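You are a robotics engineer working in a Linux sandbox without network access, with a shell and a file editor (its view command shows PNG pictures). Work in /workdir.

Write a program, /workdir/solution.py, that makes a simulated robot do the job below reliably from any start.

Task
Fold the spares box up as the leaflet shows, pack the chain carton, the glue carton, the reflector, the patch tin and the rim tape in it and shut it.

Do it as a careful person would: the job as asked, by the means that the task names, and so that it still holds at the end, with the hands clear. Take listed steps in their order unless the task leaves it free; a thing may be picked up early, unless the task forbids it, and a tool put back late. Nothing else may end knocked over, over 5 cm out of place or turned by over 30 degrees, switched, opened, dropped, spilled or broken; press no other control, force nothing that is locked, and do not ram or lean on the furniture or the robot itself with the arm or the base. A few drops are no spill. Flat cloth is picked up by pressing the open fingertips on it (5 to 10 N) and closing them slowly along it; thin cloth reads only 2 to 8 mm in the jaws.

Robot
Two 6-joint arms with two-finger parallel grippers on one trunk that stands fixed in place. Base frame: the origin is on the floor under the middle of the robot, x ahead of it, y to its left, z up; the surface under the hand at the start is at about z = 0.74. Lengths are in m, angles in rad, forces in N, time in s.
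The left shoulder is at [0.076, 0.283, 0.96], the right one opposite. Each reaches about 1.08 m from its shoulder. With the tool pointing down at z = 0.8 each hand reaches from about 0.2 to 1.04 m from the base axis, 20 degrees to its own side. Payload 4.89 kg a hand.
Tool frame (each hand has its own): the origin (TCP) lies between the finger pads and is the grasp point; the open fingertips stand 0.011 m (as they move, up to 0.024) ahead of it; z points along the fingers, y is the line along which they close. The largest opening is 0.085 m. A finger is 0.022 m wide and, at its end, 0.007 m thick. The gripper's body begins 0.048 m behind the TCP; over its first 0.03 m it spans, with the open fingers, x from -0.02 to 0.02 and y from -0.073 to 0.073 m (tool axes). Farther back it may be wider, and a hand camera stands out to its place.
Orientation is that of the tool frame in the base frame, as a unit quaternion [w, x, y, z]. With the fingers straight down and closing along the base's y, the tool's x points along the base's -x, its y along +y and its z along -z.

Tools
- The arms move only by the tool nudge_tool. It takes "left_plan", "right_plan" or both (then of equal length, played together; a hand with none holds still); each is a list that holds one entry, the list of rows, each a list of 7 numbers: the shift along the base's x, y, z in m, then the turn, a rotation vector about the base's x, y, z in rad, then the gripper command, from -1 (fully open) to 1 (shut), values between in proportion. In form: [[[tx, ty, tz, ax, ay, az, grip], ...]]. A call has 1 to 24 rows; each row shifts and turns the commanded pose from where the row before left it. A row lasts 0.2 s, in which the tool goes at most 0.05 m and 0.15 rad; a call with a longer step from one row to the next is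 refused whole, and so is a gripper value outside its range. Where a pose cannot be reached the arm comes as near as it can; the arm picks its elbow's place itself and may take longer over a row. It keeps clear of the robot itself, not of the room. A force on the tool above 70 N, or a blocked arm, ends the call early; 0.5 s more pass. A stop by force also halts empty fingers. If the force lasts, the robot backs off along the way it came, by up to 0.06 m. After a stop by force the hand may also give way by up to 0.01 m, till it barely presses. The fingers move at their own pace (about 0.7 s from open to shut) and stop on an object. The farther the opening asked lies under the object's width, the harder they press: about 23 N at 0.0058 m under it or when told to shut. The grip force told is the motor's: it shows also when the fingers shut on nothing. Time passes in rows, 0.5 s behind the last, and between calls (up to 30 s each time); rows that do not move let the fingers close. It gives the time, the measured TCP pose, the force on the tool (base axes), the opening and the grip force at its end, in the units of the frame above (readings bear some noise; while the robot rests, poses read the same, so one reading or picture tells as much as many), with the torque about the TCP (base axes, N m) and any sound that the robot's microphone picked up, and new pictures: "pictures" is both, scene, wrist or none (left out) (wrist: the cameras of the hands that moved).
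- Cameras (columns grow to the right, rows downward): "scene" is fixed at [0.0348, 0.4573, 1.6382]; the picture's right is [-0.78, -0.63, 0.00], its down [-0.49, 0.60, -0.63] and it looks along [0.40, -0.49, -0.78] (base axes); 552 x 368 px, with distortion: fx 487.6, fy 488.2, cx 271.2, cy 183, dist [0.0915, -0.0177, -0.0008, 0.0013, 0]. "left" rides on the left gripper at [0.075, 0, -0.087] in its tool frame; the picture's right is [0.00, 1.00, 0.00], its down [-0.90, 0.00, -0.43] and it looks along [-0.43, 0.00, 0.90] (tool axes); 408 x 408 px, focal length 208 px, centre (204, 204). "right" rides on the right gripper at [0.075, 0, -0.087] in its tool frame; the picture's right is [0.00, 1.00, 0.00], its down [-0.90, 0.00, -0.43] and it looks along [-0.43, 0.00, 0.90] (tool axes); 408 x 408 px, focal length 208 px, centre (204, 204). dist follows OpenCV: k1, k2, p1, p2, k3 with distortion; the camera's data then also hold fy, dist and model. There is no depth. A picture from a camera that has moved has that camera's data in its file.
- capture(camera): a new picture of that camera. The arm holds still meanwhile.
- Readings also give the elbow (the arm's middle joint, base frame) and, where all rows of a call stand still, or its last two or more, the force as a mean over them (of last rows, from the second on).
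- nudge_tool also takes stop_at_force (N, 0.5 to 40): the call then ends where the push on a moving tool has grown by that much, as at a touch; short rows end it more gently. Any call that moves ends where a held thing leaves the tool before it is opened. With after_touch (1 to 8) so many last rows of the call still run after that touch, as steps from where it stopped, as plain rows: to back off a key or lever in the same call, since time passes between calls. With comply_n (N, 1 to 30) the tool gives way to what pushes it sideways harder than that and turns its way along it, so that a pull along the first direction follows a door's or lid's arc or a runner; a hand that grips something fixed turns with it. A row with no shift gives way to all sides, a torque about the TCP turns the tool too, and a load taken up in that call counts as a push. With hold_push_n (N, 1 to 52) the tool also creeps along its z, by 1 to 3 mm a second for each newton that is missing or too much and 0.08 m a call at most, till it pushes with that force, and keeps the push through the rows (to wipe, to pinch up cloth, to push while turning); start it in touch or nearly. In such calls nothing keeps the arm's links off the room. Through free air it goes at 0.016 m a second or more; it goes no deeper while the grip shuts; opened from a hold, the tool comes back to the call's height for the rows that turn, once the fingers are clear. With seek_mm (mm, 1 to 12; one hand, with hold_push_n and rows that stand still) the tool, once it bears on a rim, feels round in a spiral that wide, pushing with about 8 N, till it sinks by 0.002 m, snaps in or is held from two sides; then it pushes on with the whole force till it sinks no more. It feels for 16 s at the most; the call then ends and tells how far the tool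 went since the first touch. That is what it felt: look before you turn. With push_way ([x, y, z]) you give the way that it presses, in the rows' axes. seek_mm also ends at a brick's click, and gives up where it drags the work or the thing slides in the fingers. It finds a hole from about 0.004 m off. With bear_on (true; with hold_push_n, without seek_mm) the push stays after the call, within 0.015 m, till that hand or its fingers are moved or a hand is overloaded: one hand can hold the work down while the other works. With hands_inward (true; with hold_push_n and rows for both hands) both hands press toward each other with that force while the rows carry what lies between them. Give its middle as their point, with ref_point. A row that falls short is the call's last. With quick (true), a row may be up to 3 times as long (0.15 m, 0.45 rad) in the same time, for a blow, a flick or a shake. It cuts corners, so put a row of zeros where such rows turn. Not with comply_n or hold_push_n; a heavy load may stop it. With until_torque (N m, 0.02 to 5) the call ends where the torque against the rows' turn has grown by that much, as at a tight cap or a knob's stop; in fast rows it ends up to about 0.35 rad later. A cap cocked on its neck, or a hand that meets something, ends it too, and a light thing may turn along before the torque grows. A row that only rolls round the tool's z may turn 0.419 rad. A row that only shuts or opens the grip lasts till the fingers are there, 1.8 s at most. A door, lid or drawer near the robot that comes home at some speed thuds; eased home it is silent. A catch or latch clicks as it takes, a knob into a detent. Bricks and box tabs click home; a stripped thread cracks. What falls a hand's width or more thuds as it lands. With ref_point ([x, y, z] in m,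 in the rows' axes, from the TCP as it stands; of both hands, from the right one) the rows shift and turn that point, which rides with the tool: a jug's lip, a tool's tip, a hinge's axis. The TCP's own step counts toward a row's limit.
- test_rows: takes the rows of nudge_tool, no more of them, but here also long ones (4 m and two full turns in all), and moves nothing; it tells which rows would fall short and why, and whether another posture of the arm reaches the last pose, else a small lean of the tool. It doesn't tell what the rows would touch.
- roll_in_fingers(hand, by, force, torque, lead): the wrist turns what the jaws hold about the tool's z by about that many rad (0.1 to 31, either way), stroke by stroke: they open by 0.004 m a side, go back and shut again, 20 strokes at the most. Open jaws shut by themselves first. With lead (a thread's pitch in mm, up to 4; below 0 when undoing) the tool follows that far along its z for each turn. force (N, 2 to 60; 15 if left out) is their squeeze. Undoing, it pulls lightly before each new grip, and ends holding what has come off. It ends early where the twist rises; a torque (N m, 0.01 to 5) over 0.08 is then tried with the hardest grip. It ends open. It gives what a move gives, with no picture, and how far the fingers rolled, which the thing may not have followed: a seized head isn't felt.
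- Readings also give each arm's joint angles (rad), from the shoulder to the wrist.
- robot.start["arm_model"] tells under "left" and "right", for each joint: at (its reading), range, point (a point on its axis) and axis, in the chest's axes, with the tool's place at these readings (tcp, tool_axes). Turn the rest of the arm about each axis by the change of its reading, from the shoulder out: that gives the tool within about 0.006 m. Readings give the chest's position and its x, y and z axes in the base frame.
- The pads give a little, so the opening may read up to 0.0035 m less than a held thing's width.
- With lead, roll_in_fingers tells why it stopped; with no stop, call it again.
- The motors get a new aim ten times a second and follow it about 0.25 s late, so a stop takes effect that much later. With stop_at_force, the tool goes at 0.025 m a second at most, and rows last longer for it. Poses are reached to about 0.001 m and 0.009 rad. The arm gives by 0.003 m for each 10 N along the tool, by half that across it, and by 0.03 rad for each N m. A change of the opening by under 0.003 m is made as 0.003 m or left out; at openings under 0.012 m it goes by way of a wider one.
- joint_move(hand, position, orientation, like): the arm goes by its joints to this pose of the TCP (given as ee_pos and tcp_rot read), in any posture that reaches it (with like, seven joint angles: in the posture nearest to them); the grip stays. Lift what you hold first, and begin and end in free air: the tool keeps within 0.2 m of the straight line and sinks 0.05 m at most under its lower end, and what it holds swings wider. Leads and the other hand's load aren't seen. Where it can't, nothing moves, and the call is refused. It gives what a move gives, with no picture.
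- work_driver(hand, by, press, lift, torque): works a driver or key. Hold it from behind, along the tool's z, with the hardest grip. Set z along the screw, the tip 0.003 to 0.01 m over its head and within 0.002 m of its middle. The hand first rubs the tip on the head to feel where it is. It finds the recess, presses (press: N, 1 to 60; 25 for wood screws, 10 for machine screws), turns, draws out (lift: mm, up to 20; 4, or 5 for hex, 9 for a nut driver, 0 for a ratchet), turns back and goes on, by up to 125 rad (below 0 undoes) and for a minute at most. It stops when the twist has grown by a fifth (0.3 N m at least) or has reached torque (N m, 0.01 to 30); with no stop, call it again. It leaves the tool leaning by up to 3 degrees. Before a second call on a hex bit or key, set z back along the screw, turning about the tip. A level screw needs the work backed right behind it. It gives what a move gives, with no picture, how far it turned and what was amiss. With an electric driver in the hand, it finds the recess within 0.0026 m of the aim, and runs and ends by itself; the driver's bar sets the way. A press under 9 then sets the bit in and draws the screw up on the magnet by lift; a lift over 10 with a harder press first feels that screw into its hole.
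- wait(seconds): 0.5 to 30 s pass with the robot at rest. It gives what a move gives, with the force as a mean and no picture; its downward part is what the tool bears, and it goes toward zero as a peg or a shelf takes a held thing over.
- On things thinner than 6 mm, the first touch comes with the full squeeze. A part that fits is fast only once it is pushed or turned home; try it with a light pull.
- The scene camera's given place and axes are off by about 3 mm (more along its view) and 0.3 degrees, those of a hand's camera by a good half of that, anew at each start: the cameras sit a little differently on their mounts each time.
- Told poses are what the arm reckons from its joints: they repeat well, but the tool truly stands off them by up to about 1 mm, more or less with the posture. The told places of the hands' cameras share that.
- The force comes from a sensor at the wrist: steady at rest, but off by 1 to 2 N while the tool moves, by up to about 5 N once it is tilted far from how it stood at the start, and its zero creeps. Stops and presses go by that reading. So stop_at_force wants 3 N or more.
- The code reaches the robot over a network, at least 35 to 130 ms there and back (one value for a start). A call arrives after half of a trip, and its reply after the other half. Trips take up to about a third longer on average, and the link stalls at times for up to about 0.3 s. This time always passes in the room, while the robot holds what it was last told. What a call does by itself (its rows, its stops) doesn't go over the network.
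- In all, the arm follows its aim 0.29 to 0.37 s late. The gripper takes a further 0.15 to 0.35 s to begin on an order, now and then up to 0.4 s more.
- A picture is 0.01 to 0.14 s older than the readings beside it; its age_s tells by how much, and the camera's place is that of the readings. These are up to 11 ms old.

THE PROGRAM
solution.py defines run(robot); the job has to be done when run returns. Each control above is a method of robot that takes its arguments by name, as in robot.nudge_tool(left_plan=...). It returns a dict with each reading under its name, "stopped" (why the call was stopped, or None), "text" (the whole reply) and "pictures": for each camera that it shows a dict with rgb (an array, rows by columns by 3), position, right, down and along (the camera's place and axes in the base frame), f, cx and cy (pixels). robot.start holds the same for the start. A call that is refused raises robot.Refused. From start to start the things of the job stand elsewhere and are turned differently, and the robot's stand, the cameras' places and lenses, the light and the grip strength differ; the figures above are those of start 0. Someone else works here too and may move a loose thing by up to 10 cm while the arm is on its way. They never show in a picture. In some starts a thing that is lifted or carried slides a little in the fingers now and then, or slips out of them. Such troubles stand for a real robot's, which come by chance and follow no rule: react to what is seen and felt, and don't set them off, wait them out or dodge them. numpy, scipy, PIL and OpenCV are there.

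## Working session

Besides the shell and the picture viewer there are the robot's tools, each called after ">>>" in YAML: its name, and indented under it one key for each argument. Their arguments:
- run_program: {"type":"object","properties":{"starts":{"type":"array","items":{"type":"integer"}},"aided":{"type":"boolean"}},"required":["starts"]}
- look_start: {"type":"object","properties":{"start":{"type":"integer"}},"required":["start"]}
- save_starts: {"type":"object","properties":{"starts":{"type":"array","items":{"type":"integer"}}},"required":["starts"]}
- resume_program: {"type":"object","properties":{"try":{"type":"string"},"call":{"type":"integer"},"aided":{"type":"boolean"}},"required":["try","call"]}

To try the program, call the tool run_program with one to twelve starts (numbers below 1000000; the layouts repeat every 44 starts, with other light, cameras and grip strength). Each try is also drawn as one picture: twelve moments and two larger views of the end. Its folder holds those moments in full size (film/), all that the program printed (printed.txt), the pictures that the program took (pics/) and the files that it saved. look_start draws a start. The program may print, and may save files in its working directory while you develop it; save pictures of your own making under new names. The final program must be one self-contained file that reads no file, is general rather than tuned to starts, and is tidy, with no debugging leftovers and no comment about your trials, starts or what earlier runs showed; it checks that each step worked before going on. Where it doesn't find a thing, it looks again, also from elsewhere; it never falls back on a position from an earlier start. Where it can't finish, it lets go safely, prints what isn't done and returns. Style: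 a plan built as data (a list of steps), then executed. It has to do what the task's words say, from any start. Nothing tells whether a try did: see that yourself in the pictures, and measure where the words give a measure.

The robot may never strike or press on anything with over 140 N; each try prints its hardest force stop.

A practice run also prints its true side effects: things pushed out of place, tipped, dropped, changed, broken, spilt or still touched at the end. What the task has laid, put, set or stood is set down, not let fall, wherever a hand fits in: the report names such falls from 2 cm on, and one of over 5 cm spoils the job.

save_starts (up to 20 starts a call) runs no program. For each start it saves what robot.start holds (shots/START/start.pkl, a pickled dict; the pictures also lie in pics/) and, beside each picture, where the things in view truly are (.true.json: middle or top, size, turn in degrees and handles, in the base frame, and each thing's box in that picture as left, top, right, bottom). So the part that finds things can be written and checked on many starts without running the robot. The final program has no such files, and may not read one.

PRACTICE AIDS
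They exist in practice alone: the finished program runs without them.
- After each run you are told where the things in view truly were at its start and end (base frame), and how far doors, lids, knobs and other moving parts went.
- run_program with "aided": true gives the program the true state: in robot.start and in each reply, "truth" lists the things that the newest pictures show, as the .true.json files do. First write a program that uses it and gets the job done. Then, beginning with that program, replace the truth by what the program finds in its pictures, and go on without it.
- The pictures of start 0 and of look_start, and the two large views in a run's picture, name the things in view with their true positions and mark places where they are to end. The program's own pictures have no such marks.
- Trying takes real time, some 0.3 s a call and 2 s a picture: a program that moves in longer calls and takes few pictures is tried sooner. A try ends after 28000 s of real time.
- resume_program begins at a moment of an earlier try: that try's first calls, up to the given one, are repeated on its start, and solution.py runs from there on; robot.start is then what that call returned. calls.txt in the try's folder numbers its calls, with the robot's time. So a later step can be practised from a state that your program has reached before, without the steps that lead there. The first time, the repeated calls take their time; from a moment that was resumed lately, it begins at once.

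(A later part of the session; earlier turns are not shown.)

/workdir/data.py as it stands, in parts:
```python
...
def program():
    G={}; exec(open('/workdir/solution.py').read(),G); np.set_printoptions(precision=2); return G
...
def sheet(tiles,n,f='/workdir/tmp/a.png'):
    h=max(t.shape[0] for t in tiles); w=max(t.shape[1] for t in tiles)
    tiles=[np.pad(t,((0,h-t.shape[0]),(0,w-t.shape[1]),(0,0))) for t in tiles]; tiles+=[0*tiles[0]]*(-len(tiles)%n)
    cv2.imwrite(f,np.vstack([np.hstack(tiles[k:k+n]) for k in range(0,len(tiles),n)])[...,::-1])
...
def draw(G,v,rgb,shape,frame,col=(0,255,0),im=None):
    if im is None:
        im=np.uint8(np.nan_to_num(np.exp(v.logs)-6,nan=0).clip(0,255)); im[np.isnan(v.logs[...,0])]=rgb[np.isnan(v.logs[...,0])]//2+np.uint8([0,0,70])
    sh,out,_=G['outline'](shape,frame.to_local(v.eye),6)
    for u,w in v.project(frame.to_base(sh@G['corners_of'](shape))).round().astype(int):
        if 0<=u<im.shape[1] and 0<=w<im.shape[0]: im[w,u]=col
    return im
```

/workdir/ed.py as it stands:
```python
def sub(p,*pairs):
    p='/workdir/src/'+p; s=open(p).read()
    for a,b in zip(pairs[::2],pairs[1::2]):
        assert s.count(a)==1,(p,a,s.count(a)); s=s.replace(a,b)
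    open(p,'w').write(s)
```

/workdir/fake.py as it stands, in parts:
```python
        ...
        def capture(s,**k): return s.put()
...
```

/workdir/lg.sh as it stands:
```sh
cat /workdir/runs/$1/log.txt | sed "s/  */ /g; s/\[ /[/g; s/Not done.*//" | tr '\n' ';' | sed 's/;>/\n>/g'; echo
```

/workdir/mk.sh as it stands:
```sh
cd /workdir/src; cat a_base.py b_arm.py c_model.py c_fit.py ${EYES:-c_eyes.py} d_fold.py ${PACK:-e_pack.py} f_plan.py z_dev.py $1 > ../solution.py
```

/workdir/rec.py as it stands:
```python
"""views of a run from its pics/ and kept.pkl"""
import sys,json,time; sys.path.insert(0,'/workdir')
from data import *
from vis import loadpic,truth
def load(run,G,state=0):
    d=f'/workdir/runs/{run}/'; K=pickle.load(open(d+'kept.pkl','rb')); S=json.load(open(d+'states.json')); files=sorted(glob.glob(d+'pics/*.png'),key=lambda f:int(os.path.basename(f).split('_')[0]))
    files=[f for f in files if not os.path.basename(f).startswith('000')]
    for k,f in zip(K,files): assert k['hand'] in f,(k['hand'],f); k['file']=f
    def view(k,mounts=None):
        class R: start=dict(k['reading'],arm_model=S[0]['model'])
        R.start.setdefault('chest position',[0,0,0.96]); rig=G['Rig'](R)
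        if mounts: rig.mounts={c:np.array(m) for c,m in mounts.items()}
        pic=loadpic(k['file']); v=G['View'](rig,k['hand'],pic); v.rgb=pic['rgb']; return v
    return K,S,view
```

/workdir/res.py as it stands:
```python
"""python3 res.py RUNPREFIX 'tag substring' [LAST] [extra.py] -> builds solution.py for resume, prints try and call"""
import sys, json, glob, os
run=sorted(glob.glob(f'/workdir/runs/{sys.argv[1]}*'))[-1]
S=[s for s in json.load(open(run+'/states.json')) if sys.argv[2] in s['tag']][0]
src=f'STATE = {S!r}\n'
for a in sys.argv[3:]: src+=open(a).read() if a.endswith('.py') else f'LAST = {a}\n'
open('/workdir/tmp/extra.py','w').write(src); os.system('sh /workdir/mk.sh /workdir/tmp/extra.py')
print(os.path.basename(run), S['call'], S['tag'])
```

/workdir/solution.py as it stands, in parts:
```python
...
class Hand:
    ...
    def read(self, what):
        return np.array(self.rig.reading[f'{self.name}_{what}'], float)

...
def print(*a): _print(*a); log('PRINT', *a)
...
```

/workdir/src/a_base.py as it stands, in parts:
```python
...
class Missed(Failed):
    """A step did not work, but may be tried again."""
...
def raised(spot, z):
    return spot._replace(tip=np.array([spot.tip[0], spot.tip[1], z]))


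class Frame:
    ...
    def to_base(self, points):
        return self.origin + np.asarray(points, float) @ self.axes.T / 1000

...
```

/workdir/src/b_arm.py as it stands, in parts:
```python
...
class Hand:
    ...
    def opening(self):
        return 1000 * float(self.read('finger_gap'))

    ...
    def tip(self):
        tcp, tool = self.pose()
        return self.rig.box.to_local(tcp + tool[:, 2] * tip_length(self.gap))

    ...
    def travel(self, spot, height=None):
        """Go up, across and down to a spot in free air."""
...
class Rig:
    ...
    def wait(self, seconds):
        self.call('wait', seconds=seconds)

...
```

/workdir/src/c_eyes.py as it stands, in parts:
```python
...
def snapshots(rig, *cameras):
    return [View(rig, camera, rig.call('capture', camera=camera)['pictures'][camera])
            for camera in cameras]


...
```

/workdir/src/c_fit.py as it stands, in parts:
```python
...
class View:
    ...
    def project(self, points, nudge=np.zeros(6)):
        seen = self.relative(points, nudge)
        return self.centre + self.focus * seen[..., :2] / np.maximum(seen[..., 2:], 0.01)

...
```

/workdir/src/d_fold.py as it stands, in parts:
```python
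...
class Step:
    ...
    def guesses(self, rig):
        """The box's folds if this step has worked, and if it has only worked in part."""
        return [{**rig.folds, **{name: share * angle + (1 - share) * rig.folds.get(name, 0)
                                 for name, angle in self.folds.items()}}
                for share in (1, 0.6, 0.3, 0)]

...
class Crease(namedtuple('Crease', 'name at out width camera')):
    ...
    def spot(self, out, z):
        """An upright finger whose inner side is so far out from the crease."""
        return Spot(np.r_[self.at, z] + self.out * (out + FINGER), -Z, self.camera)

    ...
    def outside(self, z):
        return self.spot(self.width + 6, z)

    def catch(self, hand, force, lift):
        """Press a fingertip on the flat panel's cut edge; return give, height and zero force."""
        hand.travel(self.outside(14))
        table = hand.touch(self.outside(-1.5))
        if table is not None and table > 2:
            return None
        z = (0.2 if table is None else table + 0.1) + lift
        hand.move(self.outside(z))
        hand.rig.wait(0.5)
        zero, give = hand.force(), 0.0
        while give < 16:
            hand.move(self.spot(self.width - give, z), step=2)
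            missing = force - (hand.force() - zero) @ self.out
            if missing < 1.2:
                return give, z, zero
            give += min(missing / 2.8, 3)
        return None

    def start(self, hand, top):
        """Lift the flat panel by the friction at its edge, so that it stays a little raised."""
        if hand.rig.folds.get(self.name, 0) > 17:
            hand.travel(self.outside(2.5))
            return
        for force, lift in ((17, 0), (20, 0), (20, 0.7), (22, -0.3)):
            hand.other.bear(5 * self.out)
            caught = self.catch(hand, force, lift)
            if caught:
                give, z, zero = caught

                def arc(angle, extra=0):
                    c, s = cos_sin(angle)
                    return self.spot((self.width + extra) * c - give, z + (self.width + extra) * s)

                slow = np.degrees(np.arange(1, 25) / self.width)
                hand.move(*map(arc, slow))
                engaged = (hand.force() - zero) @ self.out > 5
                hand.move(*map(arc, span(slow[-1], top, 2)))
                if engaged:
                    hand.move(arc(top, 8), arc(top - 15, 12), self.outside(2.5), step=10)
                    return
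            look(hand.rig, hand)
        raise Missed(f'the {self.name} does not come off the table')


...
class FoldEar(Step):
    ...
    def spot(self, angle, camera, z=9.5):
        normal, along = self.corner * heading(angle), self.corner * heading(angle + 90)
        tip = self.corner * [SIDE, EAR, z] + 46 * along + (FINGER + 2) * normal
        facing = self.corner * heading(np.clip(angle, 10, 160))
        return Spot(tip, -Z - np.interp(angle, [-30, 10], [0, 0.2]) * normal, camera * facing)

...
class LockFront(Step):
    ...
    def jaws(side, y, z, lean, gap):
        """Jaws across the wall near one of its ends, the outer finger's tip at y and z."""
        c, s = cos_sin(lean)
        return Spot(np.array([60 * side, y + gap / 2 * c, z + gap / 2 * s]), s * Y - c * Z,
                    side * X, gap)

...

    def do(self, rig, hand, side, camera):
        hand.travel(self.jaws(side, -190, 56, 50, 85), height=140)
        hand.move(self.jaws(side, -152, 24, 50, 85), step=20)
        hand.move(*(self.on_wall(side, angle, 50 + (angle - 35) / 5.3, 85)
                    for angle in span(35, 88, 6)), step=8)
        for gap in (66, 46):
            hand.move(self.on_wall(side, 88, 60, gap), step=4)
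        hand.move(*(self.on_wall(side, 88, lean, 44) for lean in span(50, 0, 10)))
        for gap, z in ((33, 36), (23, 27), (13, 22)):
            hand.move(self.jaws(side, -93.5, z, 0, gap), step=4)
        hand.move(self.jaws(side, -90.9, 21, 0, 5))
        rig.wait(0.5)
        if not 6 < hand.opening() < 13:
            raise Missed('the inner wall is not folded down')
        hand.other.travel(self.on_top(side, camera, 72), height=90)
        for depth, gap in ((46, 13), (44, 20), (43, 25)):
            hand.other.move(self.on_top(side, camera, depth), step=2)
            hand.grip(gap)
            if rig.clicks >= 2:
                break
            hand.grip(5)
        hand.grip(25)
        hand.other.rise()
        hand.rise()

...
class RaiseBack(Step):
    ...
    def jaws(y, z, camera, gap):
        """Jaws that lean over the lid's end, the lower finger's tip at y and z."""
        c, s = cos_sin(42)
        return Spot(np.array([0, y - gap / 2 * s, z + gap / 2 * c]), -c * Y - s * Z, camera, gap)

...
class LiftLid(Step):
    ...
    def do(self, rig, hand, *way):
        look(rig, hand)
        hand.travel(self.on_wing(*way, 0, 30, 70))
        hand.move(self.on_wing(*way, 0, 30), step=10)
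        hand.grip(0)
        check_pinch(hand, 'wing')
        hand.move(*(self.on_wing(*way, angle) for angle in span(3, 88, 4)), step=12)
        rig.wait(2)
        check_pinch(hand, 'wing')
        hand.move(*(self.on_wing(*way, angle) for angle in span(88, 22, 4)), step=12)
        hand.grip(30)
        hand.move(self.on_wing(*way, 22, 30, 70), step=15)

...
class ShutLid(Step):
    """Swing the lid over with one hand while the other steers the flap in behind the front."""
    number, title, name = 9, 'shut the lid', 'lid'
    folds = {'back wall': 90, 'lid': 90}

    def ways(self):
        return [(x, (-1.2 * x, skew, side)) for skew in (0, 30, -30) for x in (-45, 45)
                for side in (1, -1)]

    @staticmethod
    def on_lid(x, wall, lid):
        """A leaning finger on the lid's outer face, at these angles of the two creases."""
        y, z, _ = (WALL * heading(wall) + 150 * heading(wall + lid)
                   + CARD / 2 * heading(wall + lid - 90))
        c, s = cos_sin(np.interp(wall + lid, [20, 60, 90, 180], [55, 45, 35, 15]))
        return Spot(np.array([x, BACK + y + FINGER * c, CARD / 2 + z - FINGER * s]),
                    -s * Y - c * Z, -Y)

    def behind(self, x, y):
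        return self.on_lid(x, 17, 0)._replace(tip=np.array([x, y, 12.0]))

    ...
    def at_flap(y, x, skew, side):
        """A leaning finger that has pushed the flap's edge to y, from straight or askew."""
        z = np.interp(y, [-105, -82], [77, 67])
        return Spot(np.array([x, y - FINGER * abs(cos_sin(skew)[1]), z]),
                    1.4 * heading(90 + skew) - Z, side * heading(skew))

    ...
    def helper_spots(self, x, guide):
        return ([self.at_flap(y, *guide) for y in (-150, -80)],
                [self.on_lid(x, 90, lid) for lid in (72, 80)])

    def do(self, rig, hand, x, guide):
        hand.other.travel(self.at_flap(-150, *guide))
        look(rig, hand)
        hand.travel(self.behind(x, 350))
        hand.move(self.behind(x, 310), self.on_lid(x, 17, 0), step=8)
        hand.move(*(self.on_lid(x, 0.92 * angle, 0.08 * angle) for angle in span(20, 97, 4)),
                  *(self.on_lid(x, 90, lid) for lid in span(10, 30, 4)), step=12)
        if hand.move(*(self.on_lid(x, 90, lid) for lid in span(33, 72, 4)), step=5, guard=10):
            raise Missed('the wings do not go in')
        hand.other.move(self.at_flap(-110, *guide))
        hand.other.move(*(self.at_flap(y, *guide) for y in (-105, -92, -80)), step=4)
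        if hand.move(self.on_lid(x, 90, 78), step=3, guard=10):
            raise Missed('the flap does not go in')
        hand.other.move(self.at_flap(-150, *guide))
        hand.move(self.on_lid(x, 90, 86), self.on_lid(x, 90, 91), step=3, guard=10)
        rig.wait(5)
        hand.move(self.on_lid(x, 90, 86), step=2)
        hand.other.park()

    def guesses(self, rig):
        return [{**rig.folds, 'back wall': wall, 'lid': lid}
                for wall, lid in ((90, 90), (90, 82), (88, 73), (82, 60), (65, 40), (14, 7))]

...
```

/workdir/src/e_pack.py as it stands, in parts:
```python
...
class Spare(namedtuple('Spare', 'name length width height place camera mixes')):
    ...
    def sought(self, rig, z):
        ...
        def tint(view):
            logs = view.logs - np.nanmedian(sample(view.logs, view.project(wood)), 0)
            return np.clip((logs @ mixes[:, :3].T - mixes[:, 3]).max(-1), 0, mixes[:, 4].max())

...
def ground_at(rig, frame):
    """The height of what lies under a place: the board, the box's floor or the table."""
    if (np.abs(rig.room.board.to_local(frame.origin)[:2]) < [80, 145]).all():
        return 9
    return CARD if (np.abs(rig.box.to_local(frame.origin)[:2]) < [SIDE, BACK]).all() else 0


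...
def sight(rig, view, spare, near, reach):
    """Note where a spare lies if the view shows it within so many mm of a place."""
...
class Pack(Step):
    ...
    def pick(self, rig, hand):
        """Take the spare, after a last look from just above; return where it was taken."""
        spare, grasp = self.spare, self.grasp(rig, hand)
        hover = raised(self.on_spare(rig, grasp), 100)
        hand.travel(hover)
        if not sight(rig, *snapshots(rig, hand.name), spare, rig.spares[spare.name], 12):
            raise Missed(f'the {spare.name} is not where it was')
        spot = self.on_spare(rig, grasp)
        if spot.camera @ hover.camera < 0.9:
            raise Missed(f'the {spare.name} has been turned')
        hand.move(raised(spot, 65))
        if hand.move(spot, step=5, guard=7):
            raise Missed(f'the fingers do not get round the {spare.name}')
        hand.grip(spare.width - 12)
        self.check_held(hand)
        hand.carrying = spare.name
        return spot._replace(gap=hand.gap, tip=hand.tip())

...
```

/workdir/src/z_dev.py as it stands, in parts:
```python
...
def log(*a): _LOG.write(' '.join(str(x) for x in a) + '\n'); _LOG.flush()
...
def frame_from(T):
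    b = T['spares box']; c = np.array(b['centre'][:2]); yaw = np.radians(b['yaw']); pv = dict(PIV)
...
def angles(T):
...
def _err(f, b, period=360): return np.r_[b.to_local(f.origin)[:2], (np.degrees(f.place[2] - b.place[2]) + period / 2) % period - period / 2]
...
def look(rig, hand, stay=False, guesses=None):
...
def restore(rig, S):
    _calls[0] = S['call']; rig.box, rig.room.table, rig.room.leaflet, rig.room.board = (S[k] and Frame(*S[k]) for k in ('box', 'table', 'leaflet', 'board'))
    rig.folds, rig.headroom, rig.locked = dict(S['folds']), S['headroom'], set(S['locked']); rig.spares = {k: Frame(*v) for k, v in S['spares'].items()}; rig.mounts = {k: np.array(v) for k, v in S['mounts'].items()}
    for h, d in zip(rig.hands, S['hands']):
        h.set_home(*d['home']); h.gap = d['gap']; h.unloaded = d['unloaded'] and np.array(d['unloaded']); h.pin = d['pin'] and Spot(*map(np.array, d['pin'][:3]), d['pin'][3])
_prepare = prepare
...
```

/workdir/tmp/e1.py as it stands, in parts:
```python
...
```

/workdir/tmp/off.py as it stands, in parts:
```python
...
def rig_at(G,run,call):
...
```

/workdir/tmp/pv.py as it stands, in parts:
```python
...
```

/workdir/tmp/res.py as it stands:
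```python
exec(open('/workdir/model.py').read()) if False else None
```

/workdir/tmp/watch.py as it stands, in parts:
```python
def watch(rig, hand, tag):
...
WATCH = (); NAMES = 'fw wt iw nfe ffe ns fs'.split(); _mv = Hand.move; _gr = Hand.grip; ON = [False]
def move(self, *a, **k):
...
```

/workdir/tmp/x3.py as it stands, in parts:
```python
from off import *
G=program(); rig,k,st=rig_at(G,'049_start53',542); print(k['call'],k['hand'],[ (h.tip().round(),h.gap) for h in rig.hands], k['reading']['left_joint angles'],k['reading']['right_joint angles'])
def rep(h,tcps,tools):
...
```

View /workdir/tmp/a.png

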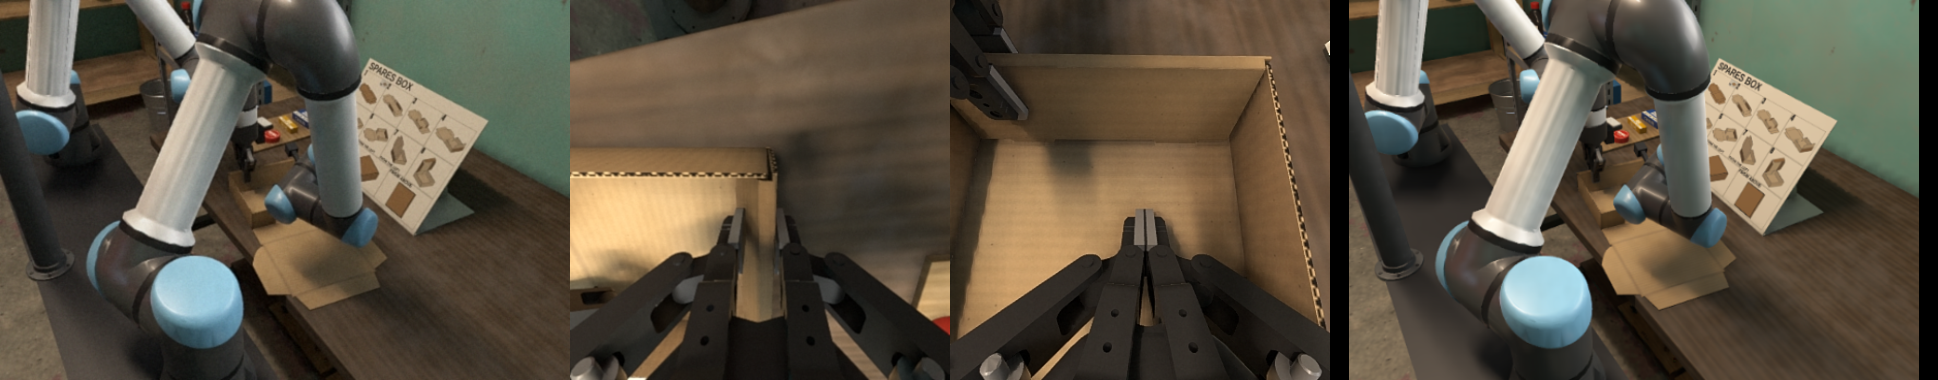

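```bash
cd /workdir
python3 - <<'E'
from ed import sub
sub('d_fold.py',"""        rig.wait(0.5)
        if not 6 < hand.opening() < 13:
""","""        rig.wait(0.5)
        if hand.opening() > 12:
            self.pinch_low(hand, side)
        if not 6 < hand.opening() < 13:
""",
"""    def do(self, rig, hand, side, camera):
        hand.travel(self.jaws(side, -190""","""    def pinch_low(self, hand, side):
        \"\"\"Push the inner wall's foot home where its tabs have caught on the floor.\"\"\"
        hand.move(self.jaws(side, -94, 27, 0, 36), step=4)
        hand.move(self.jaws(side, -94, 8, 0, 36), step=4)
        for gap in (28, 22, 16, 12):
            hand.move(self.jaws(side, -93.5, 8, 0, gap), step=2)
        hand.move(self.jaws(side, -90.9, 8, 0, 5))
        hand.rig.wait(0.5)

    def do(self, rig, hand, side, camera):
        hand.travel(self.jaws(side, -190""")
E
python3 res.py 049_start74 'do fold the wall top' 99 tmp/e1.py
```

```text
049_start74 228 do fold the wall top over and the inner wall down
```

>>> resume_program:
  try: "049_start74"
  call: 228
  aided: true

```text
start 74: the program ran to its end; ended at 640 s after 55 calls; force stops 0; side effects: none; picture: runs/052_start74/film.png
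truly, at the start (base frame, m): spares box middle [0.458, 0.007, 0.741], turned 171.0 degrees; chain carton middle [0.753, 0.317, 0.76], turned -89.0 degrees; spares box inside top [0.457, 0.005, 0.743], turned 171.0 degrees; glue carton middle [0.683, 0.315, 0.759], turned -96.0 degrees; reflector middle [0.62, 0.363, 0.758], turned -87.0 degrees; patch tin middle [0.599, 0.277, 0.758], turned -82.0 degrees; rim tape middle [0.542, 0.354, 0.757], turned -92.0 degrees; box leaflet middle [0.761, -0.074, 0.873], turned -94.0 degrees; spares box left back ear middle [0.565, -0.13, 0.741], turned to 0.0 degrees (shut 90.0, open 0.0); spares box left side middle [0.584, -0.014, 0.741], turned to 0.0 degrees (shut 90.0, open 0.0); spares box left lid wing middle [0.536, -0.244, 0.741], turned to 0.0 degrees (shut 90.0, open 0.0); spares box left front ear middle [0.603, 0.102, 0.741], turned to -0.0 degrees (shut 90.0, open 0.0); spares box back wall middle [0.438, -0.11, 0.741], turned to -0.0 degrees (shut 90.0, open 0.0); spares board middle [0.641, 0.32, 0.744], turned -92.0 degrees; spares box lid middle [0.42, -0.221, 0.741], turned to 0.0 degrees (shut 90.0, open 0.0); spares box front wall middle [0.477, 0.124, 0.741], turned to -0.0 degrees (shut 90.0, open 0.0)
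truly, at the end (base frame, m): spares box middle [0.456, 0.011, 0.742], turned 170.0 degrees; spares box inside top [0.455, 0.009, 0.743], turned 170.0 degrees; glue carton middle [0.683, 0.315, 0.759], turned -96.0 degrees; reflector middle [0.62, 0.363, 0.758], turned -87.0 degrees; patch tin middle [0.599, 0.277, 0.758], turned -82.0 degrees; rim tape middle [0.542, 0.354, 0.757], turned -92.0 degrees; spares box wall top middle [0.471, 0.098, 0.795], turned to 88.8 degrees (shut 90.0, open 0.0); spares box inner wall middle [0.47, 0.094, 0.769], turned to 90.4 degrees (shut 90.0, open 0.0); spares box front wall middle [0.471, 0.101, 0.768], turned to 89.5 degrees (shut 90.0, open 0.0); spares box left side middle [0.556, -0.007, 0.768], turned to 90.0 degrees (shut 90.0, open 0.0); spares box right side middle [0.356, 0.028, 0.768], turned to 90.0 degrees (shut 90.0, open 0.0); spares box left back ear middle [0.512, -0.088, 0.768], turned to 91.7 degrees (shut 90.0, open 0.0); spares box right back ear middle [0.37, -0.064, 0.768], turned to 90.5 degrees (shut 90.0, open 0.0); spares box back wall middle [0.436, -0.106, 0.742], turned to -0.1 degrees (shut 90.0, open 0.0); box leaflet middle [0.761, -0.074, 0.873], turned -94.0 degrees; spares board middle [0.641, 0.32, 0.744], turned -92.0 degrees
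truly, parts that move: spares box left back ear turns from 90 (shut) to 0 (open) degrees: 0 at the start, 0 to 91.8 on the way, 91.7 at the end; spares box left side turns from 90 (shut) to 0 (open) degrees: 0 at the start, 0 to 90.1 on the way, 90 at the end; spares box left lid wing turns from 90 (shut) to 0 (open) degrees: 0 at the start, 0 to 0 on the way, 0 at the end; spares box left front ear turns from 90 (shut) to 0 (open) degrees: -0 at the start, -0 to 93.6 on the way, 89.6 at the end; spares box back wall turns from 90 (shut) to 0 (open) degrees: -0 at the start, -0.1 to 0.1 on the way, -0.1 at the end; spares box lid turns from 90 (shut) to 0 (open) degrees: 0 at the start, 0 to 0 on the way, 0 at the end; spares box front wall turns from 90 (shut) to 0 (open) degrees: -0 at the start, -0 to 90 on the way, 89.5 at the end; spares box right back ear turns from 90 (shut) to 0 (open) degrees: 90.5 at the start, 90.5 to 90.5 on the way, 90.5 at the end
The box is done.
```

```bash
cd /workdir && cat runs/052_start74/log.txt | sed 's/  */ /g; s/ [nf]fe=[0-9]*//g; s/ [nf]s=[0-9]*//g' | cut -c1-100 | tail -n +11
```

```text
 w l239 wt=96 iw=64 fw=89 gap 18.4 F [ 1. 18. 16.] [ 59. -83. 28.]
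 w l241 wt=87 iw=50 fw=87 gap 36.5 F [ 0. -0. 2.] [ 60. -76. 28.]
 w l242 iw=54 fw=89 wt=96 gap 36.5 F [-0. -1. 5.] [ 60. -77. 9.]
 w l243 iw=63 fw=89 wt=96 gap 27.2 F [ 0. 4. -0.] [ 60. -79. 8.]
 w l244 iw=65 fw=89 wt=96 gap 25.3 F [-0. 12. -0.] [ 60. -79. 8.]
 w l245 iw=88 fw=89 wt=80 gap 19.6 F [-1. 10. 0.] [ 60. -83. 8.]
 w l246 iw=101 fw=89 wt=72 gap 14.8 F [-0. 10. 2.] [ 60. -85. 9.]
 w l247 iw=109 fw=90 wt=71 gap 9.1 F [0. 3. 6.] [ 60. -88. 10.]
 w r252 iw=108 fw=90 wt=72 gap 0.0 F [-0. -0. 0.] [-70. -85. 72.]
 ! 253 heard: click, click
 w r253 iw=99 fw=90 wt=81 gap 0.0 F [ 4. 3. 27.] [-70. -85. 57.]
 w grip13 iw=91 fw=90 wt=88 gap 12.3 F [-1. 0. 1.] [ 60. -88. 8.]
 w grip25 fw=90 iw=90 wt=89 gap 24.9 F [-1. -0. 1.] [ 60. -89. 7.]
PRINT The box is done.
END t 640 calls 259 look mean [0. 0. 0.] sd [0. 0. 0.] 
```

```bash
cd /workdir && cat > tmp/x6.py <<'E'
from off import *
for s in (79,63,60,77,82,83):
    G={}; exec(open(f'/workdir/runs/049_start{s}/solution.py').read(),G); S=json.load(open(f'/workdir/runs/049_start{s}/states.json')); c=[x for x in S if x['tag']=='do shut the lid'][0]['call']
    rig,k,st=rig_at(G,f'049_start{s}',c); su=G['best_setup'](rig,G['PLAN'][-1]); K,_,_=load(f'049_start{s}',G); k=[k for k in K if k['call']>c][0:2]
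    T=k[0]['T']; b=G['frame_from'](T) if 'spares box' in T else None
    nxt=[x for x in S if x['call']>c][0]
    print(s,su.hand.name,su.way,[ (n,t['now']) for n,t in T.items() if 'wing' in n or 'flap' in n], b and G['_err'](G['Frame'](*k[1]['est']),b), [x['call'] for x in k])
E
cd tmp; python3 x6.py; sed -n 553,572p ../runs/049_start79/calls.txt | awk '{printf "%s:%s ",$1,$2}'; ls ../runs/049_start79/film; S=0.9 python3 pv.py 049_start79 558,576,577,580,583,586,589,590
```

```text
79 right (45, (-54.0, 30, 1)) [('right lid wing', 89.5)] [ 1.1 -1.6  0.6] [558, 576]
63 right (45, (-54.0, 30, 1)) [] [-0.4 -1.   0.1] [597, 617]
60 right (-45, (54.0, 0, 1)) [('right lid wing', 89.5)] [-1.1  0.2  0.3] [554, 574]
77 right (-45, (54.0, 0, 1)) [('right lid wing', 90.3)] [-0.8  0.3  0.4] [540, 560]
82 right (45, (-54.0, 0, 1)) [('right lid wing', 89.7)] [0.1 0.5 0.5] [573, 593]
83 right (-45, (54.0, 0, 1)) [('right lid wing', 89.7)] [ 0.7 -1.6  0.2] [521, 542]
553:1286.9 554:1291.7 555:1293.0 556:1294.7 557:1295.6 558:1295.7 559:1300.8 560:1302.8 561:1305.7 562:1311.2 563:1316.5 564:1322.0 565:1324.3 566:1325.4 567:1328.1 568:1329.8 569:1331.5 570:1333.0 571:1337.9 572:1342.6 00_0s.png
01_64s.png
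02_101s.png
03_170s.png
04_274s.png
05_391s.png
06_606s.png
07_799s.png
08_987s.png
09_1215s.png
10_1349s.png
11_1369s.png
```

View /workdir/tmp/a.png

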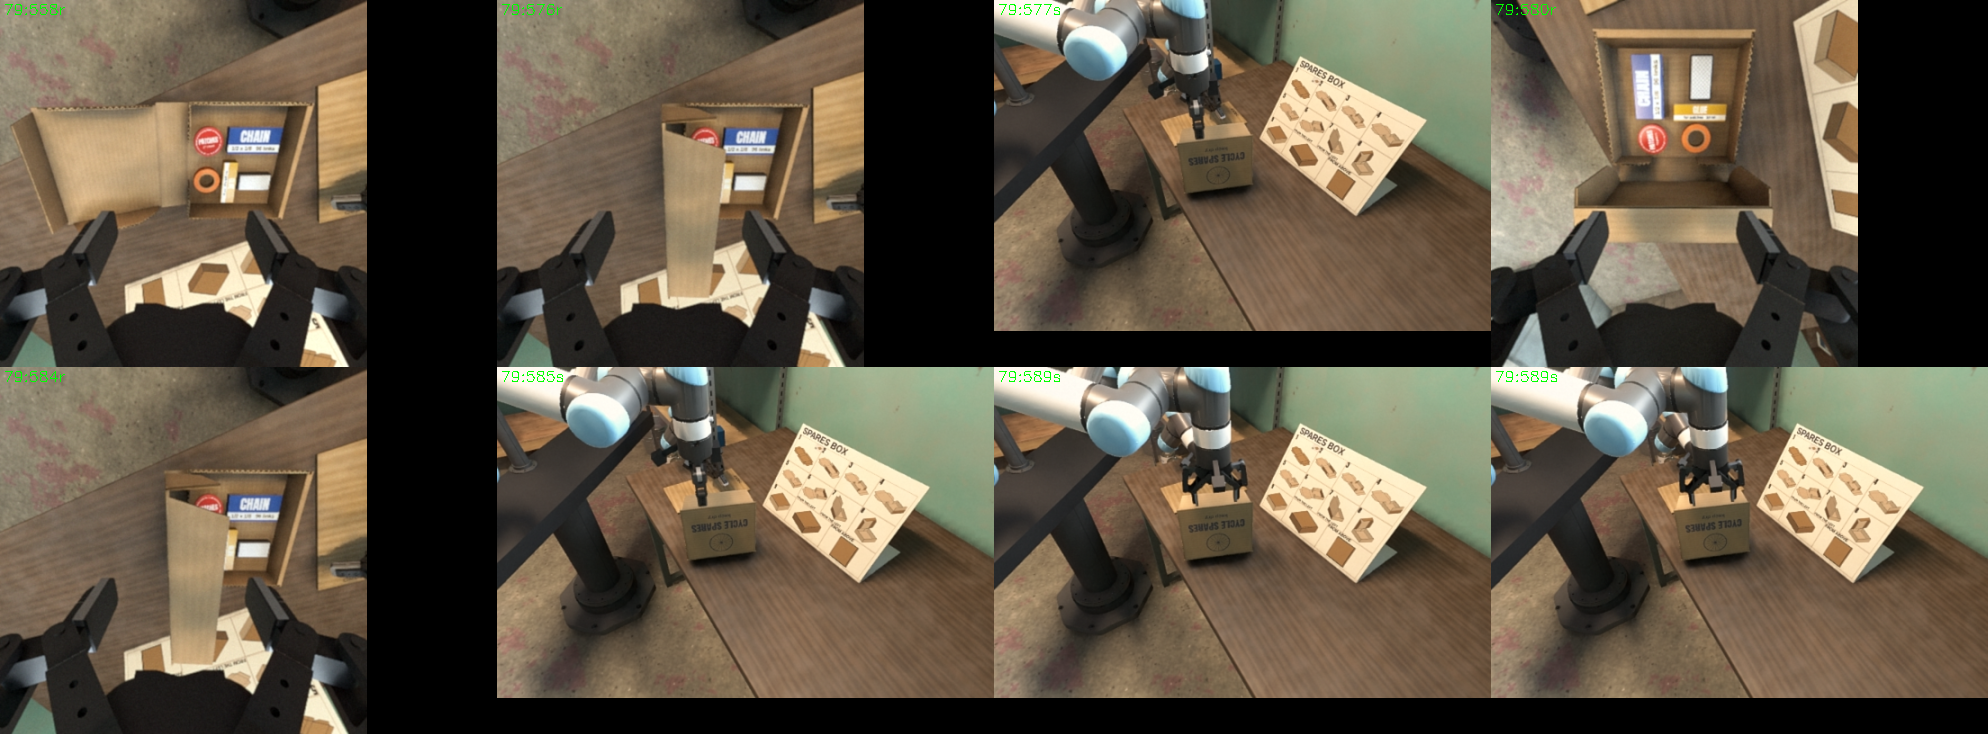

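```bash
cd /workdir && python3 - <<'E'
from ed import sub
sub('d_fold.py',"""                slow = np.degrees(np.arange(1, 25) / self.width)
                hand.move(*map(arc, slow))
                engaged = (hand.force() - zero) @ self.out > 5
""","""                slow = np.degrees(np.arange(1, 21) / self.width)
                hand.move(*map(arc, slow))
                hand.rig.wait(0.5)
                engaged = np.linalg.norm(hand.force() - zero) > 3.5
""",
"""            look(hand.rig, hand)
        raise Missed(f'the {self.name} does not come off the table')
""","""            guesses = [{**rig.folds, self.name: angle} for angle in (0, 25)]
            rig.folds[self.name] = look(rig, hand, guesses=guesses).angles[self.name]
        raise Missed(f'the {self.name} does not come off the table')
""",
"""        if hand.rig.folds.get(self.name, 0) > 17:
            hand.travel(self.outside(2.5))
            return
        for force, lift in ((17, 0), (20, 0), (20, 0.7), (22, -0.3)):
""","""        rig = hand.rig
        for force, lift in ((17, 0), (20, 0), (20, 0.7), (22, -0.3)):
            if rig.folds.get(self.name, 0) > 17:
                hand.travel(self.outside(2.5))
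                return
""",
"                hand.rig.wait(0.5)\n                engaged","                rig.wait(0.5)\n                engaged",
"""        look(rig, hand)
        hand.travel(self.behind(x, 350))
""","""        look(rig, hand, guesses=[rig.folds, *self.guesses(rig)] if rig.misses[self] else None)
        hand.travel(self.behind(x, 350))
        rig.headroom = 240
""",
"""        hand.other.move(*(self.at_flap(y, *guide) for y in (-105, -92, -80)), step=4)
        if hand.move(self.on_lid(x, 90, 78), step=3, guard=10):
            raise Missed('the flap does not go in')
""","""        hand.other.move(*(self.at_flap(y, *guide) for y in (-105, -92)), step=4)
        for y in (-80, -77, -74):
            hand.other.move(self.at_flap(y, *guide), step=4)
            if not hand.move(self.on_lid(x, 90, 78), step=3, guard=14):
                break
            hand.move(self.on_lid(x, 90, 71), step=3)
        else:
            raise Missed('the flap does not go in')
""",
"((90, 90), (90, 82), (88, 73), (82, 60), (65, 40), (14, 7))","((90, 90), (90, 82), (88, 73), (82, 60), (65, 50), (50, 45), (14, 7))")
E
cat tmp/watch.py > tmp/e2.py; cat >> tmp/e2.py <<'E'
NAMES = 'bw l f fW nW'.split(); _w = watch
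def watch(rig, hand, tag):
    _w(rig, hand, tag); T = {t['name'].replace('spares box ', ''): t for t in rig.robot.capture(camera='scene')['truth']}
    log('     other F', hand.other.force().round(), 'box', _err(frame_from(T), rig.box) if 'spares box' in T else '')
def resume(rig, todo):
    global WATCH
    ON[0] = True; WATCH = ('left', 'right'); return todo
E
sed -i "s/h.set_home(\*d\['home'\])/h.set_home(*d.get('home', h.home[0][:2]))/" src/z_dev.py; python3 res.py 049_start79 'do shut the lid' 99 tmp/e2.py
```

```text
049_start79 553 do shut the lid
```

>>> resume_program:
  try: "049_start79"
  call: 553
  aided: true

```text
start 79: the program ran to its end; ended at 1371 s after 86 calls; force stops 0; side effects: none; picture: runs/053_start79/film.png
truly, at the start (base frame, m): spares box middle [0.727, -0.173, 0.741], turned -134.0 degrees; chain carton middle [0.493, 0.027, 0.76], turned 134.0 degrees; spares box inside top [0.729, -0.174, 0.743], turned -134.0 degrees; glue carton middle [0.543, 0.076, 0.759], turned 127.0 degrees; reflector middle [0.622, 0.084, 0.758], turned 136.0 degrees; patch tin middle [0.578, 0.161, 0.758], turned 141.0 degrees; rim tape middle [0.673, 0.144, 0.757], turned 131.0 degrees; spares board middle [0.578, 0.101, 0.744], turned 131.0 degrees; spares box right front ear middle [0.554, -0.184, 0.741], turned to -0.0 degrees (shut 90.0, open 0.0); spares box right side middle [0.639, -0.266, 0.741], turned to 0.0 degrees (shut 90.0, open 0.0); spares box inner wall middle [0.599, -0.05, 0.741], turned to -0.0 degrees (shut 90.0, open 0.0); spares box front wall middle [0.642, -0.091, 0.741], turned to -0.0 degrees (shut 90.0, open 0.0); spares box wall top middle [0.62, -0.071, 0.741], turned to -0.0 degrees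 (shut 90.0, open 0.0); spares box left front ear middle [0.73, 0.001, 0.741], turned to -0.0 degrees (shut 90.0, open 0.0); spares box right back ear middle [0.724, -0.346, 0.741], turned to 0.0 degrees (shut 90.0, open 0.0); spares box back wall middle [0.813, -0.254, 0.741], turned to -0.0 degrees (shut 90.0, open 0.0)
truly, at the end (base frame, m): spares box inside top [0.687, -0.119, 0.743], turned -157.0 degrees; spares box lid middle [0.689, -0.124, 0.791], turned to 94.4 degrees (shut 90.0, open 0.0); spares box wall top middle [0.652, -0.036, 0.795], turned to 83.0 degrees (shut 90.0, open 0.0); spares box inner wall middle [0.653, -0.039, 0.769], turned to 96.1 degrees (shut 90.0, open 0.0); spares box lid flap middle [0.655, -0.044, 0.766], turned to 85.4 degrees (shut 90.0, open 0.0); spares box back wall middle [0.722, -0.203, 0.768], turned to 87.7 degrees (shut 90.0, open 0.0); spares box left lid wing middle [0.778, -0.084, 0.77], turned to 89.2 degrees (shut 90.0, open 0.0); spares box right lid wing middle [0.598, -0.159, 0.77], turned to 89.4 degrees (shut 90.0, open 0.0); spares box front wall middle [0.651, -0.033, 0.768], turned to 89.5 degrees (shut 90.0, open 0.0); spares box left side middle [0.78, -0.078, 0.768], turned to 89.7 degrees (shut 90.0, open 0.0); spares box right side middle [0.593, -0.157, 0.768], turned to 89.7 degrees (shut 90.0, open 0.0); spares board middle [0.578, 0.101, 0.744], turned 131.0 degrees; box leaflet middle [1.024, -0.001, 0.873], turned -40.0 degrees; inner tube box middle [0.488, 0.559, 0.692], turned -52.0 degrees
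truly, parts that move: spares box right front ear turns from 90 (shut) to 0 (open) degrees: -0 at the start, -68.1 to 164.2 on the way, 89.6 at the end; spares box right side turns from 90 (shut) to 0 (open) degrees: 0 at the start, 0 to 157.7 on the way, 89.7 at the end; spares box inner wall turns from 90 (shut) to 0 (open) degrees: -0 at the start, -0 to 125.1 on the way, 96.1 at the end; spares box front wall turns from 90 (shut) to 0 (open) degrees: -0 at the start, -0.1 to 90.6 on the way, 89.5 at the end; spares box wall top turns from 90 (shut) to 0 (open) degrees: -0 at the start, -0.4 to 83.8 on the way, 83 at the end; spares box left front ear turns from 90 (shut) to 0 (open) degrees: -0 at the start, -55.4 to 163.7 on the way, 89.6 at the end; spares box right back ear turns from 90 (shut) to 0 (open) degrees: 0 at the start, -68 to 161.8 on the way, 90 at the end; spares box back wall turns from 90 (shut) to 0 (open) degrees: -0 at the start, -0.1 to 90.5 on the way, 87.7 at the end
The box is done.
```

```bash
cd /workdir; cat runs/053_start79/log.txt | sed 's/  */ /g; s/gap [0-9.]*//; s/\. / /g; s/\.\]/]/g' | tr '\n' ' ' | sed 's/ w /\n/g; s/other F/oF/g' | cut -c1-170 | tail -n +5
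```

```text
r561 f=72 l=7 nW=90 fW=90  F [ 0 1 -2] [ 44 292 51]  oF [ 3 -3 -1] box [-1 1.7 -0.8] 
r563 f=72 l=30 nW=90 fW=90  F [-1 2 -0] [ 45 27 180]  oF [ 3 -3 -1] box [-1.1 1.8 -0.7] 
r565 l=72 f=72 nW=89 bw=90 fW=90  F [-0 1 0] [ 45 -40 99]  oF [ 3 -3 -0] box [-1.1 1.7 -0.7] 
l566 f=72 l=72 nW=89 fW=90 bw=90  F [ 3 -3 -0] [ -54 -116 77]  oF [-0 0 0] box  
l567 f=81 l=72 nW=89 fW=90 bw=90  F [ 3 -4 -0] [-54 -97 71]  oF [-0 1 -0] box  
l568 f=94 l=75 nW=89 fW=90 bw=87  F [ 3 -5 -1] [-54 -86 67]  oF [-0 1 0] box [-1.1 1.7 -0.7] 
r569 f=92 l=78 nW=89 fW=90 bw=87  F [-1 1 2] [ 44 -42 93]  oF [ 4 -4 -0] box  
r570 f=90 l=79 nW=89 fW=90 bw=86  F [-0 0 -1] [ 45 -39 101]  oF [ 3 -4 -0] box  
l571 f=94 l=79 nW=89 fW=90 bw=86  F [ 3 -5 -0] [-54 -83 68]  oF [-1 0 -1] box [-0.7 2.6 -0.7] 
r572 f=92 l=82 nW=89 fW=89 bw=87  F [0 1 0] [ 45 -44 84]  oF [ 3 -4 -1] box  
l573 f=92 l=82 nW=89 fW=89 bw=87  F [ 3 -2 -1] [ -54 -156 77]  oF [-0 1 0] box [-0.9 3.1 -1.1] 
r574 l=94 f=85 nW=89 bw=88 fW=89  F [1 0 8] [ 45 -47 54]  oF [ 3 -2 -1] box [-0.9 3.1 -1.1] 
r576 l=94 f=85 nW=89 bw=88 fW=89  F [-0 0 -2] [ 45 -47 63]  oF [ 3 -3 -1] box [-0.9 3.1 -1.1] 
r581 l=94 bw=88 nW=89 fW=89 f=85  F [-0 -0 -1] [ 40 100 250]  oF [ 1 1 -0] box   seen bw=90 l=82 | true  
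r584 l=94 bw=88 nW=89 f=85 fW=89  F [-0 -0 -0] [ -0 -0 250]  oF [ 1 1 -0] box   seen bw=90 l=90 | true   ?look r 585 [0 0 0] 0.72/188 pics 1 PRINT The box is done. END t 
```

```bash
cd /workdir
python3 - <<'E'
from ed import sub
sub('d_fold.py',"for y in (-80, -77, -74):","for y in (-76, -73, -70):","for y in (-150, -80)]","for y in (-150, -73)]",
"    folds = {'back wall': 90, 'lid': 90}","    folds = {'back wall': 88, 'lid': 94}",
"((90, 90), (90, 82), (88, 73),","((88, 94), (88, 82), (88, 73),")
sub('e_pack.py',"< [80, 145]).all():","< [88, 153]).all():",
"""        if not sight(rig, *snapshots(rig, hand.name), spare, rig.spares[spare.name], 12):
            raise""","""        seen = sight(rig, *snapshots(rig, hand.name), spare, rig.spares[spare.name], 12)
        if not seen and not rig.misses[self]:
            raise""",
"""        if hand.move(spot, step=5, guard=7):
            raise Missed(f'the fingers do not get round the {spare.name}')
""","""        if hand.move(spot, step=5, guard=7):
            if hand.tip()[2] > spot.tip[2] + 8 and rig.misses[self] < 2:
                raise Missed(f'the fingers do not get round the {spare.name}')
            hand.move(raised(spot, hand.tip()[2] + 3))
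""")
E
sh mk.sh; cat > tmp/x7.py <<'E'
from off import *
G=program()
for s,c in ((63,617),(63,620),(60,574),(77,560),(82,593),(83,542),(79,576)):
    rig,k,st=rig_at(G,f'049_start{s}',c); K,S,view=load(f'049_start{s}',G); v=view(k,st['mounts']); out=[]
    for g in G['PLAN'][-1].guesses(rig):
        f=G['fit_box'](rig,[v],rig.box,[g]); out.append(f"{f.angles['back wall']:.0f},{f.angles['lid']:.0f}:{f.share:.2f}/{(2*f.share-1)*f.count:.0f}")
    print(s,k['call'],*out)
E
cd tmp; python3 x7.py
```

```text
63 617 88,94:0.81/102 88,82:0.68/61 88,73:0.56/20 82,60:0.52/7 65,50:0.29/-81 50,45:0.44/-24 14,7:0.34/-86
63 620 88,94:0.84/127 88,82:0.71/78 88,73:0.61/42 82,60:0.27/-92 65,50:0.45/-21 50,45:0.74/72 14,7:0.59/34
60 574 88,94:0.88/124 88,82:0.63/45 88,73:0.56/20 82,60:0.53/11 65,50:0.30/-76 50,45:0.43/-28 14,7:0.40/-55
77 560 88,94:0.90/132 88,82:0.65/50 88,73:0.56/21 82,60:0.53/10 65,50:0.31/-70 50,45:0.46/-17 14,7:0.40/-55
82 593 88,94:0.78/91 88,82:0.50/-1 88,73:0.48/-7 82,60:0.44/-24 65,50:0.27/-85 50,45:0.40/-41 14,7:0.30/-108
83 542 88,94:0.81/102 88,82:0.61/38 88,73:0.53/10 82,60:0.56/19 65,50:0.55/16 50,45:0.39/-38 14,7:0.30/-116
79 576 88,94:0.58/25 88,82:0.54/13 88,73:0.26/-81 82,60:0.26/-90 65,50:0.72/82 50,45:0.87/158 14,7:0.34/-85
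```

```bash
cd /workdir && python3 res.py 049_start70 'do pack the chain' 7.6; sed -i 's/^from ed import sub//' /dev/null
```

```text
049_start70 289 do pack the chain carton
sed: couldn't edit /dev/null: not a regular file
```

>>> resume_program:
  try: "049_start70"
  call: 289
  aided: true

```text
start 70: the program ran to its end; ended at 939 s after 115 calls; force stops 0; side effects: none; picture: runs/054_start70/film.png
truly, at the start (base frame, m): spares box middle [0.458, -0.136, 0.741], turned -174.0 degrees; chain carton middle [0.686, 0.212, 0.76], turned -95.0 degrees; spares box inside top [0.458, -0.138, 0.743], turned -174.0 degrees; glue carton middle [0.617, 0.217, 0.759], turned -102.0 degrees; reflector middle [0.56, 0.272, 0.758], turned -93.0 degrees; patch tin middle [0.53, 0.188, 0.758], turned -88.0 degrees; rim tape middle [0.481, 0.271, 0.757], turned -98.0 degrees; box leaflet middle [0.732, -0.11, 0.873], turned -85.0 degrees; spares board middle [0.576, 0.227, 0.744], turned -98.0 degrees; spares box left side middle [0.585, -0.122, 0.741], turned to 0.0 degrees (shut 90.0, open 0.0); spares box left front ear middle [0.572, -0.006, 0.741], turned to -0.0 degrees (shut 90.0, open 0.0); spares box front wall middle [0.445, -0.019, 0.741], turned to -0.0 degrees (shut 90.0, open 0.0); spares box left back ear middle [0.598, -0.239, 0.741], turned to 0.0 degrees (shut 90.0, open 0.0); spares box wall top middle [0.442, 0.011, 0.741], turned to -0.0 degrees (shut 90.0, open 0.0); spares box back wall middle [0.47, -0.254, 0.741], turned to -0.0 degrees (shut 90.0, open 0.0); spares box inner wall middle [0.438, 0.04, 0.741], turned to -0.0 degrees (shut 90.0, open 0.0)
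truly, at the end (base frame, m): spares box middle [0.41, -0.116, 0.741], turned -165.0 degrees; chain carton middle [0.364, -0.103, 0.754], turned 105.0 degrees; spares box inside top [0.41, -0.118, 0.743], turned -165.0 degrees; glue carton middle [0.452, -0.115, 0.753], turned 15.0 degrees; patch tin middle [0.386, -0.175, 0.752], turned 105.0 degrees; rim tape middle [0.459, -0.158, 0.751], turned 2.0 degrees; spares box lid flap middle [0.492, -0.431, 0.822], turned to 8.7 degrees (shut 90.0, open 0.0); spares box right lid wing middle [0.353, -0.366, 0.783], turned to 0.2 degrees (shut 90.0, open 0.0); spares box lid middle [0.466, -0.334, 0.782], turned to 9.1 degrees (shut 90.0, open 0.0)
truly, parts that move: spares box left side turns from 90 (shut) to 0 (open) degrees: 0 at the start, 0 to 157.3 on the way, 89 at the end; spares box left front ear turns from 90 (shut) to 0 (open) degrees: -0 at the start, -66.6 to 162.7 on the way, 89.6 at the end; spares box front wall turns from 90 (shut) to 0 (open) degrees: -0 at the start, -0.1 to 90.6 on the way, 89.5 at the end; spares box left back ear turns from 90 (shut) to 0 (open) degrees: 0 at the start, -66.6 to 163.9 on the way, 93.1 at the end; spares box wall top turns from 90 (shut) to 0 (open) degrees: -0 at the start, -0 to 87.5 on the way, 86.7 at the end; spares box back wall turns from 90 (shut) to 0 (open) degrees: -0 at the start, -0.1 to 87.3 on the way, 11.1 at the end; spares box inner wall turns from 90 (shut) to 0 (open) degrees: -0 at the start, -0 to 128 on the way, 92.5 at the end; spares box right side turns from 90 (shut) to 0 (open) degrees: 0 at the start, 0 to 157.7 on the way, 89 at the end
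Trying again, as the rim tape is not where it was.
Stopped LAST
```

```bash
cd /workdir; sh lg.sh 054_start70
```

```text
> pack the chain carton l sp50 calls 289 289; sight 292 chain carton [2.7 0.3 0.2] 0.79; set 46.0 5.1
> pack the glue carton r sp77 calls 307 310; sight 314 glue carton [1.5 -0.6 -0.7] 0.83; set 25.6 6.2
> pack the reflector r sp77 calls 328 328; sight 332 reflector [-0.2 -0.9 0. ] 1.00; set 35.9 6.9
> pack the patch tin r sp77 calls 347 347; sight 352 patch tin [-0.6 -0.7 -0. ] 0.76; set 52.1 5.0
> pack the rim tape r sp77 calls 367 367; locate 372 rim tape NO 0.58/73 [481. 273. 82.]; locate 377 rim tape NO 0.54/69 [480. 269. 196.]; true nbe=91 l=9 bw=11 fbe=93 ns=89 wt=87 fs=89 f=9;PRINT Trying again, as the rim tape is not where it was.
> pack the rim tape r sp77 calls 384 384; sight 388 rim tape [-0.6 -1.3 -0. ] 0.82; set 49.6 5.8;PRINT Stopped LAST;END t 939 calls 404 look mean [0.9 -1.4 0.1] sd [0. 0. 0.] nbe=91 l=9 bw=11 fbe=93 ns=89 wt=87 fs=89 f=9;
```

```bash
cd /workdir && grep -h "sight\|locate.*NO" runs/049*/log.txt runs/054*/log.txt | sed 's/\[.*\]//; s/  */ /g; s/\/.*//' | awk '{print $3,$NF}' | sort | awk '{a[$1]=a[$1]" "$2} END{for(k in a) print k,a[k]}'; cat > tmp/x8.py <<'E'
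from off import *
G=program(); tiles=[]
for run,c,n in (('054_start70',372,4),('054_start70',377,4),('054_start70',388,4),('049_start83',386,4),('049_start53',376,3),('049_start83',368,3),('049_start70',310,0)):
    rig,k,st=rig_at(G,run,c); K,S,view=load(run,G); v=view(k,st['mounts']); sp=G['SPARES'][n]; t=k['T'][sp.name]; f=G['Frame'](*t['centre'][:2],np.radians(t['yaw']))
    so=sp.sought(rig,9); u,w=v.project(f.to_base([0,0,26])).astype(int); im=draw(G,v,v.rgb,so.shape,f,im=v.rgb.copy()); ti=np.nan_to_num(so.tint(v)); ti=np.uint8(255*ti/max(m[4] for m in sp.mixes))[...,None].repeat(3,2)
    crop=lambda a:cv2.resize(np.pad(a,((70,70),(70,70),(0,0)))[w+10:w+130,u+10:u+130],None,fx=2,fy=2); tiles.append(np.vstack([crop(im),crop(ti)]))
sheet(tiles,7)
E
cd tmp; python3 x8.py
```

```text
reflector  0.97 0.98 0.99 0.99 0.99 0.99 0.99 1.00 1.00 1.00
rim  0.54 0.58 0.72 0.82 0.85 0.85 0.89 0.89 0.90 0.96
patch  0.57 0.73 0.75 0.76 0.76 0.76 0.80 0.87 0.95 0.98
chain  0.49 0.50 0.53 0.55 0.57 0.68 0.74 0.79 0.79 0.79 0.80 0.84 0.84 0.85 0.92 0.96 0.98
glue  0.50 0.80 0.83 0.86 0.87 0.93 0.94 0.95 0.96
```

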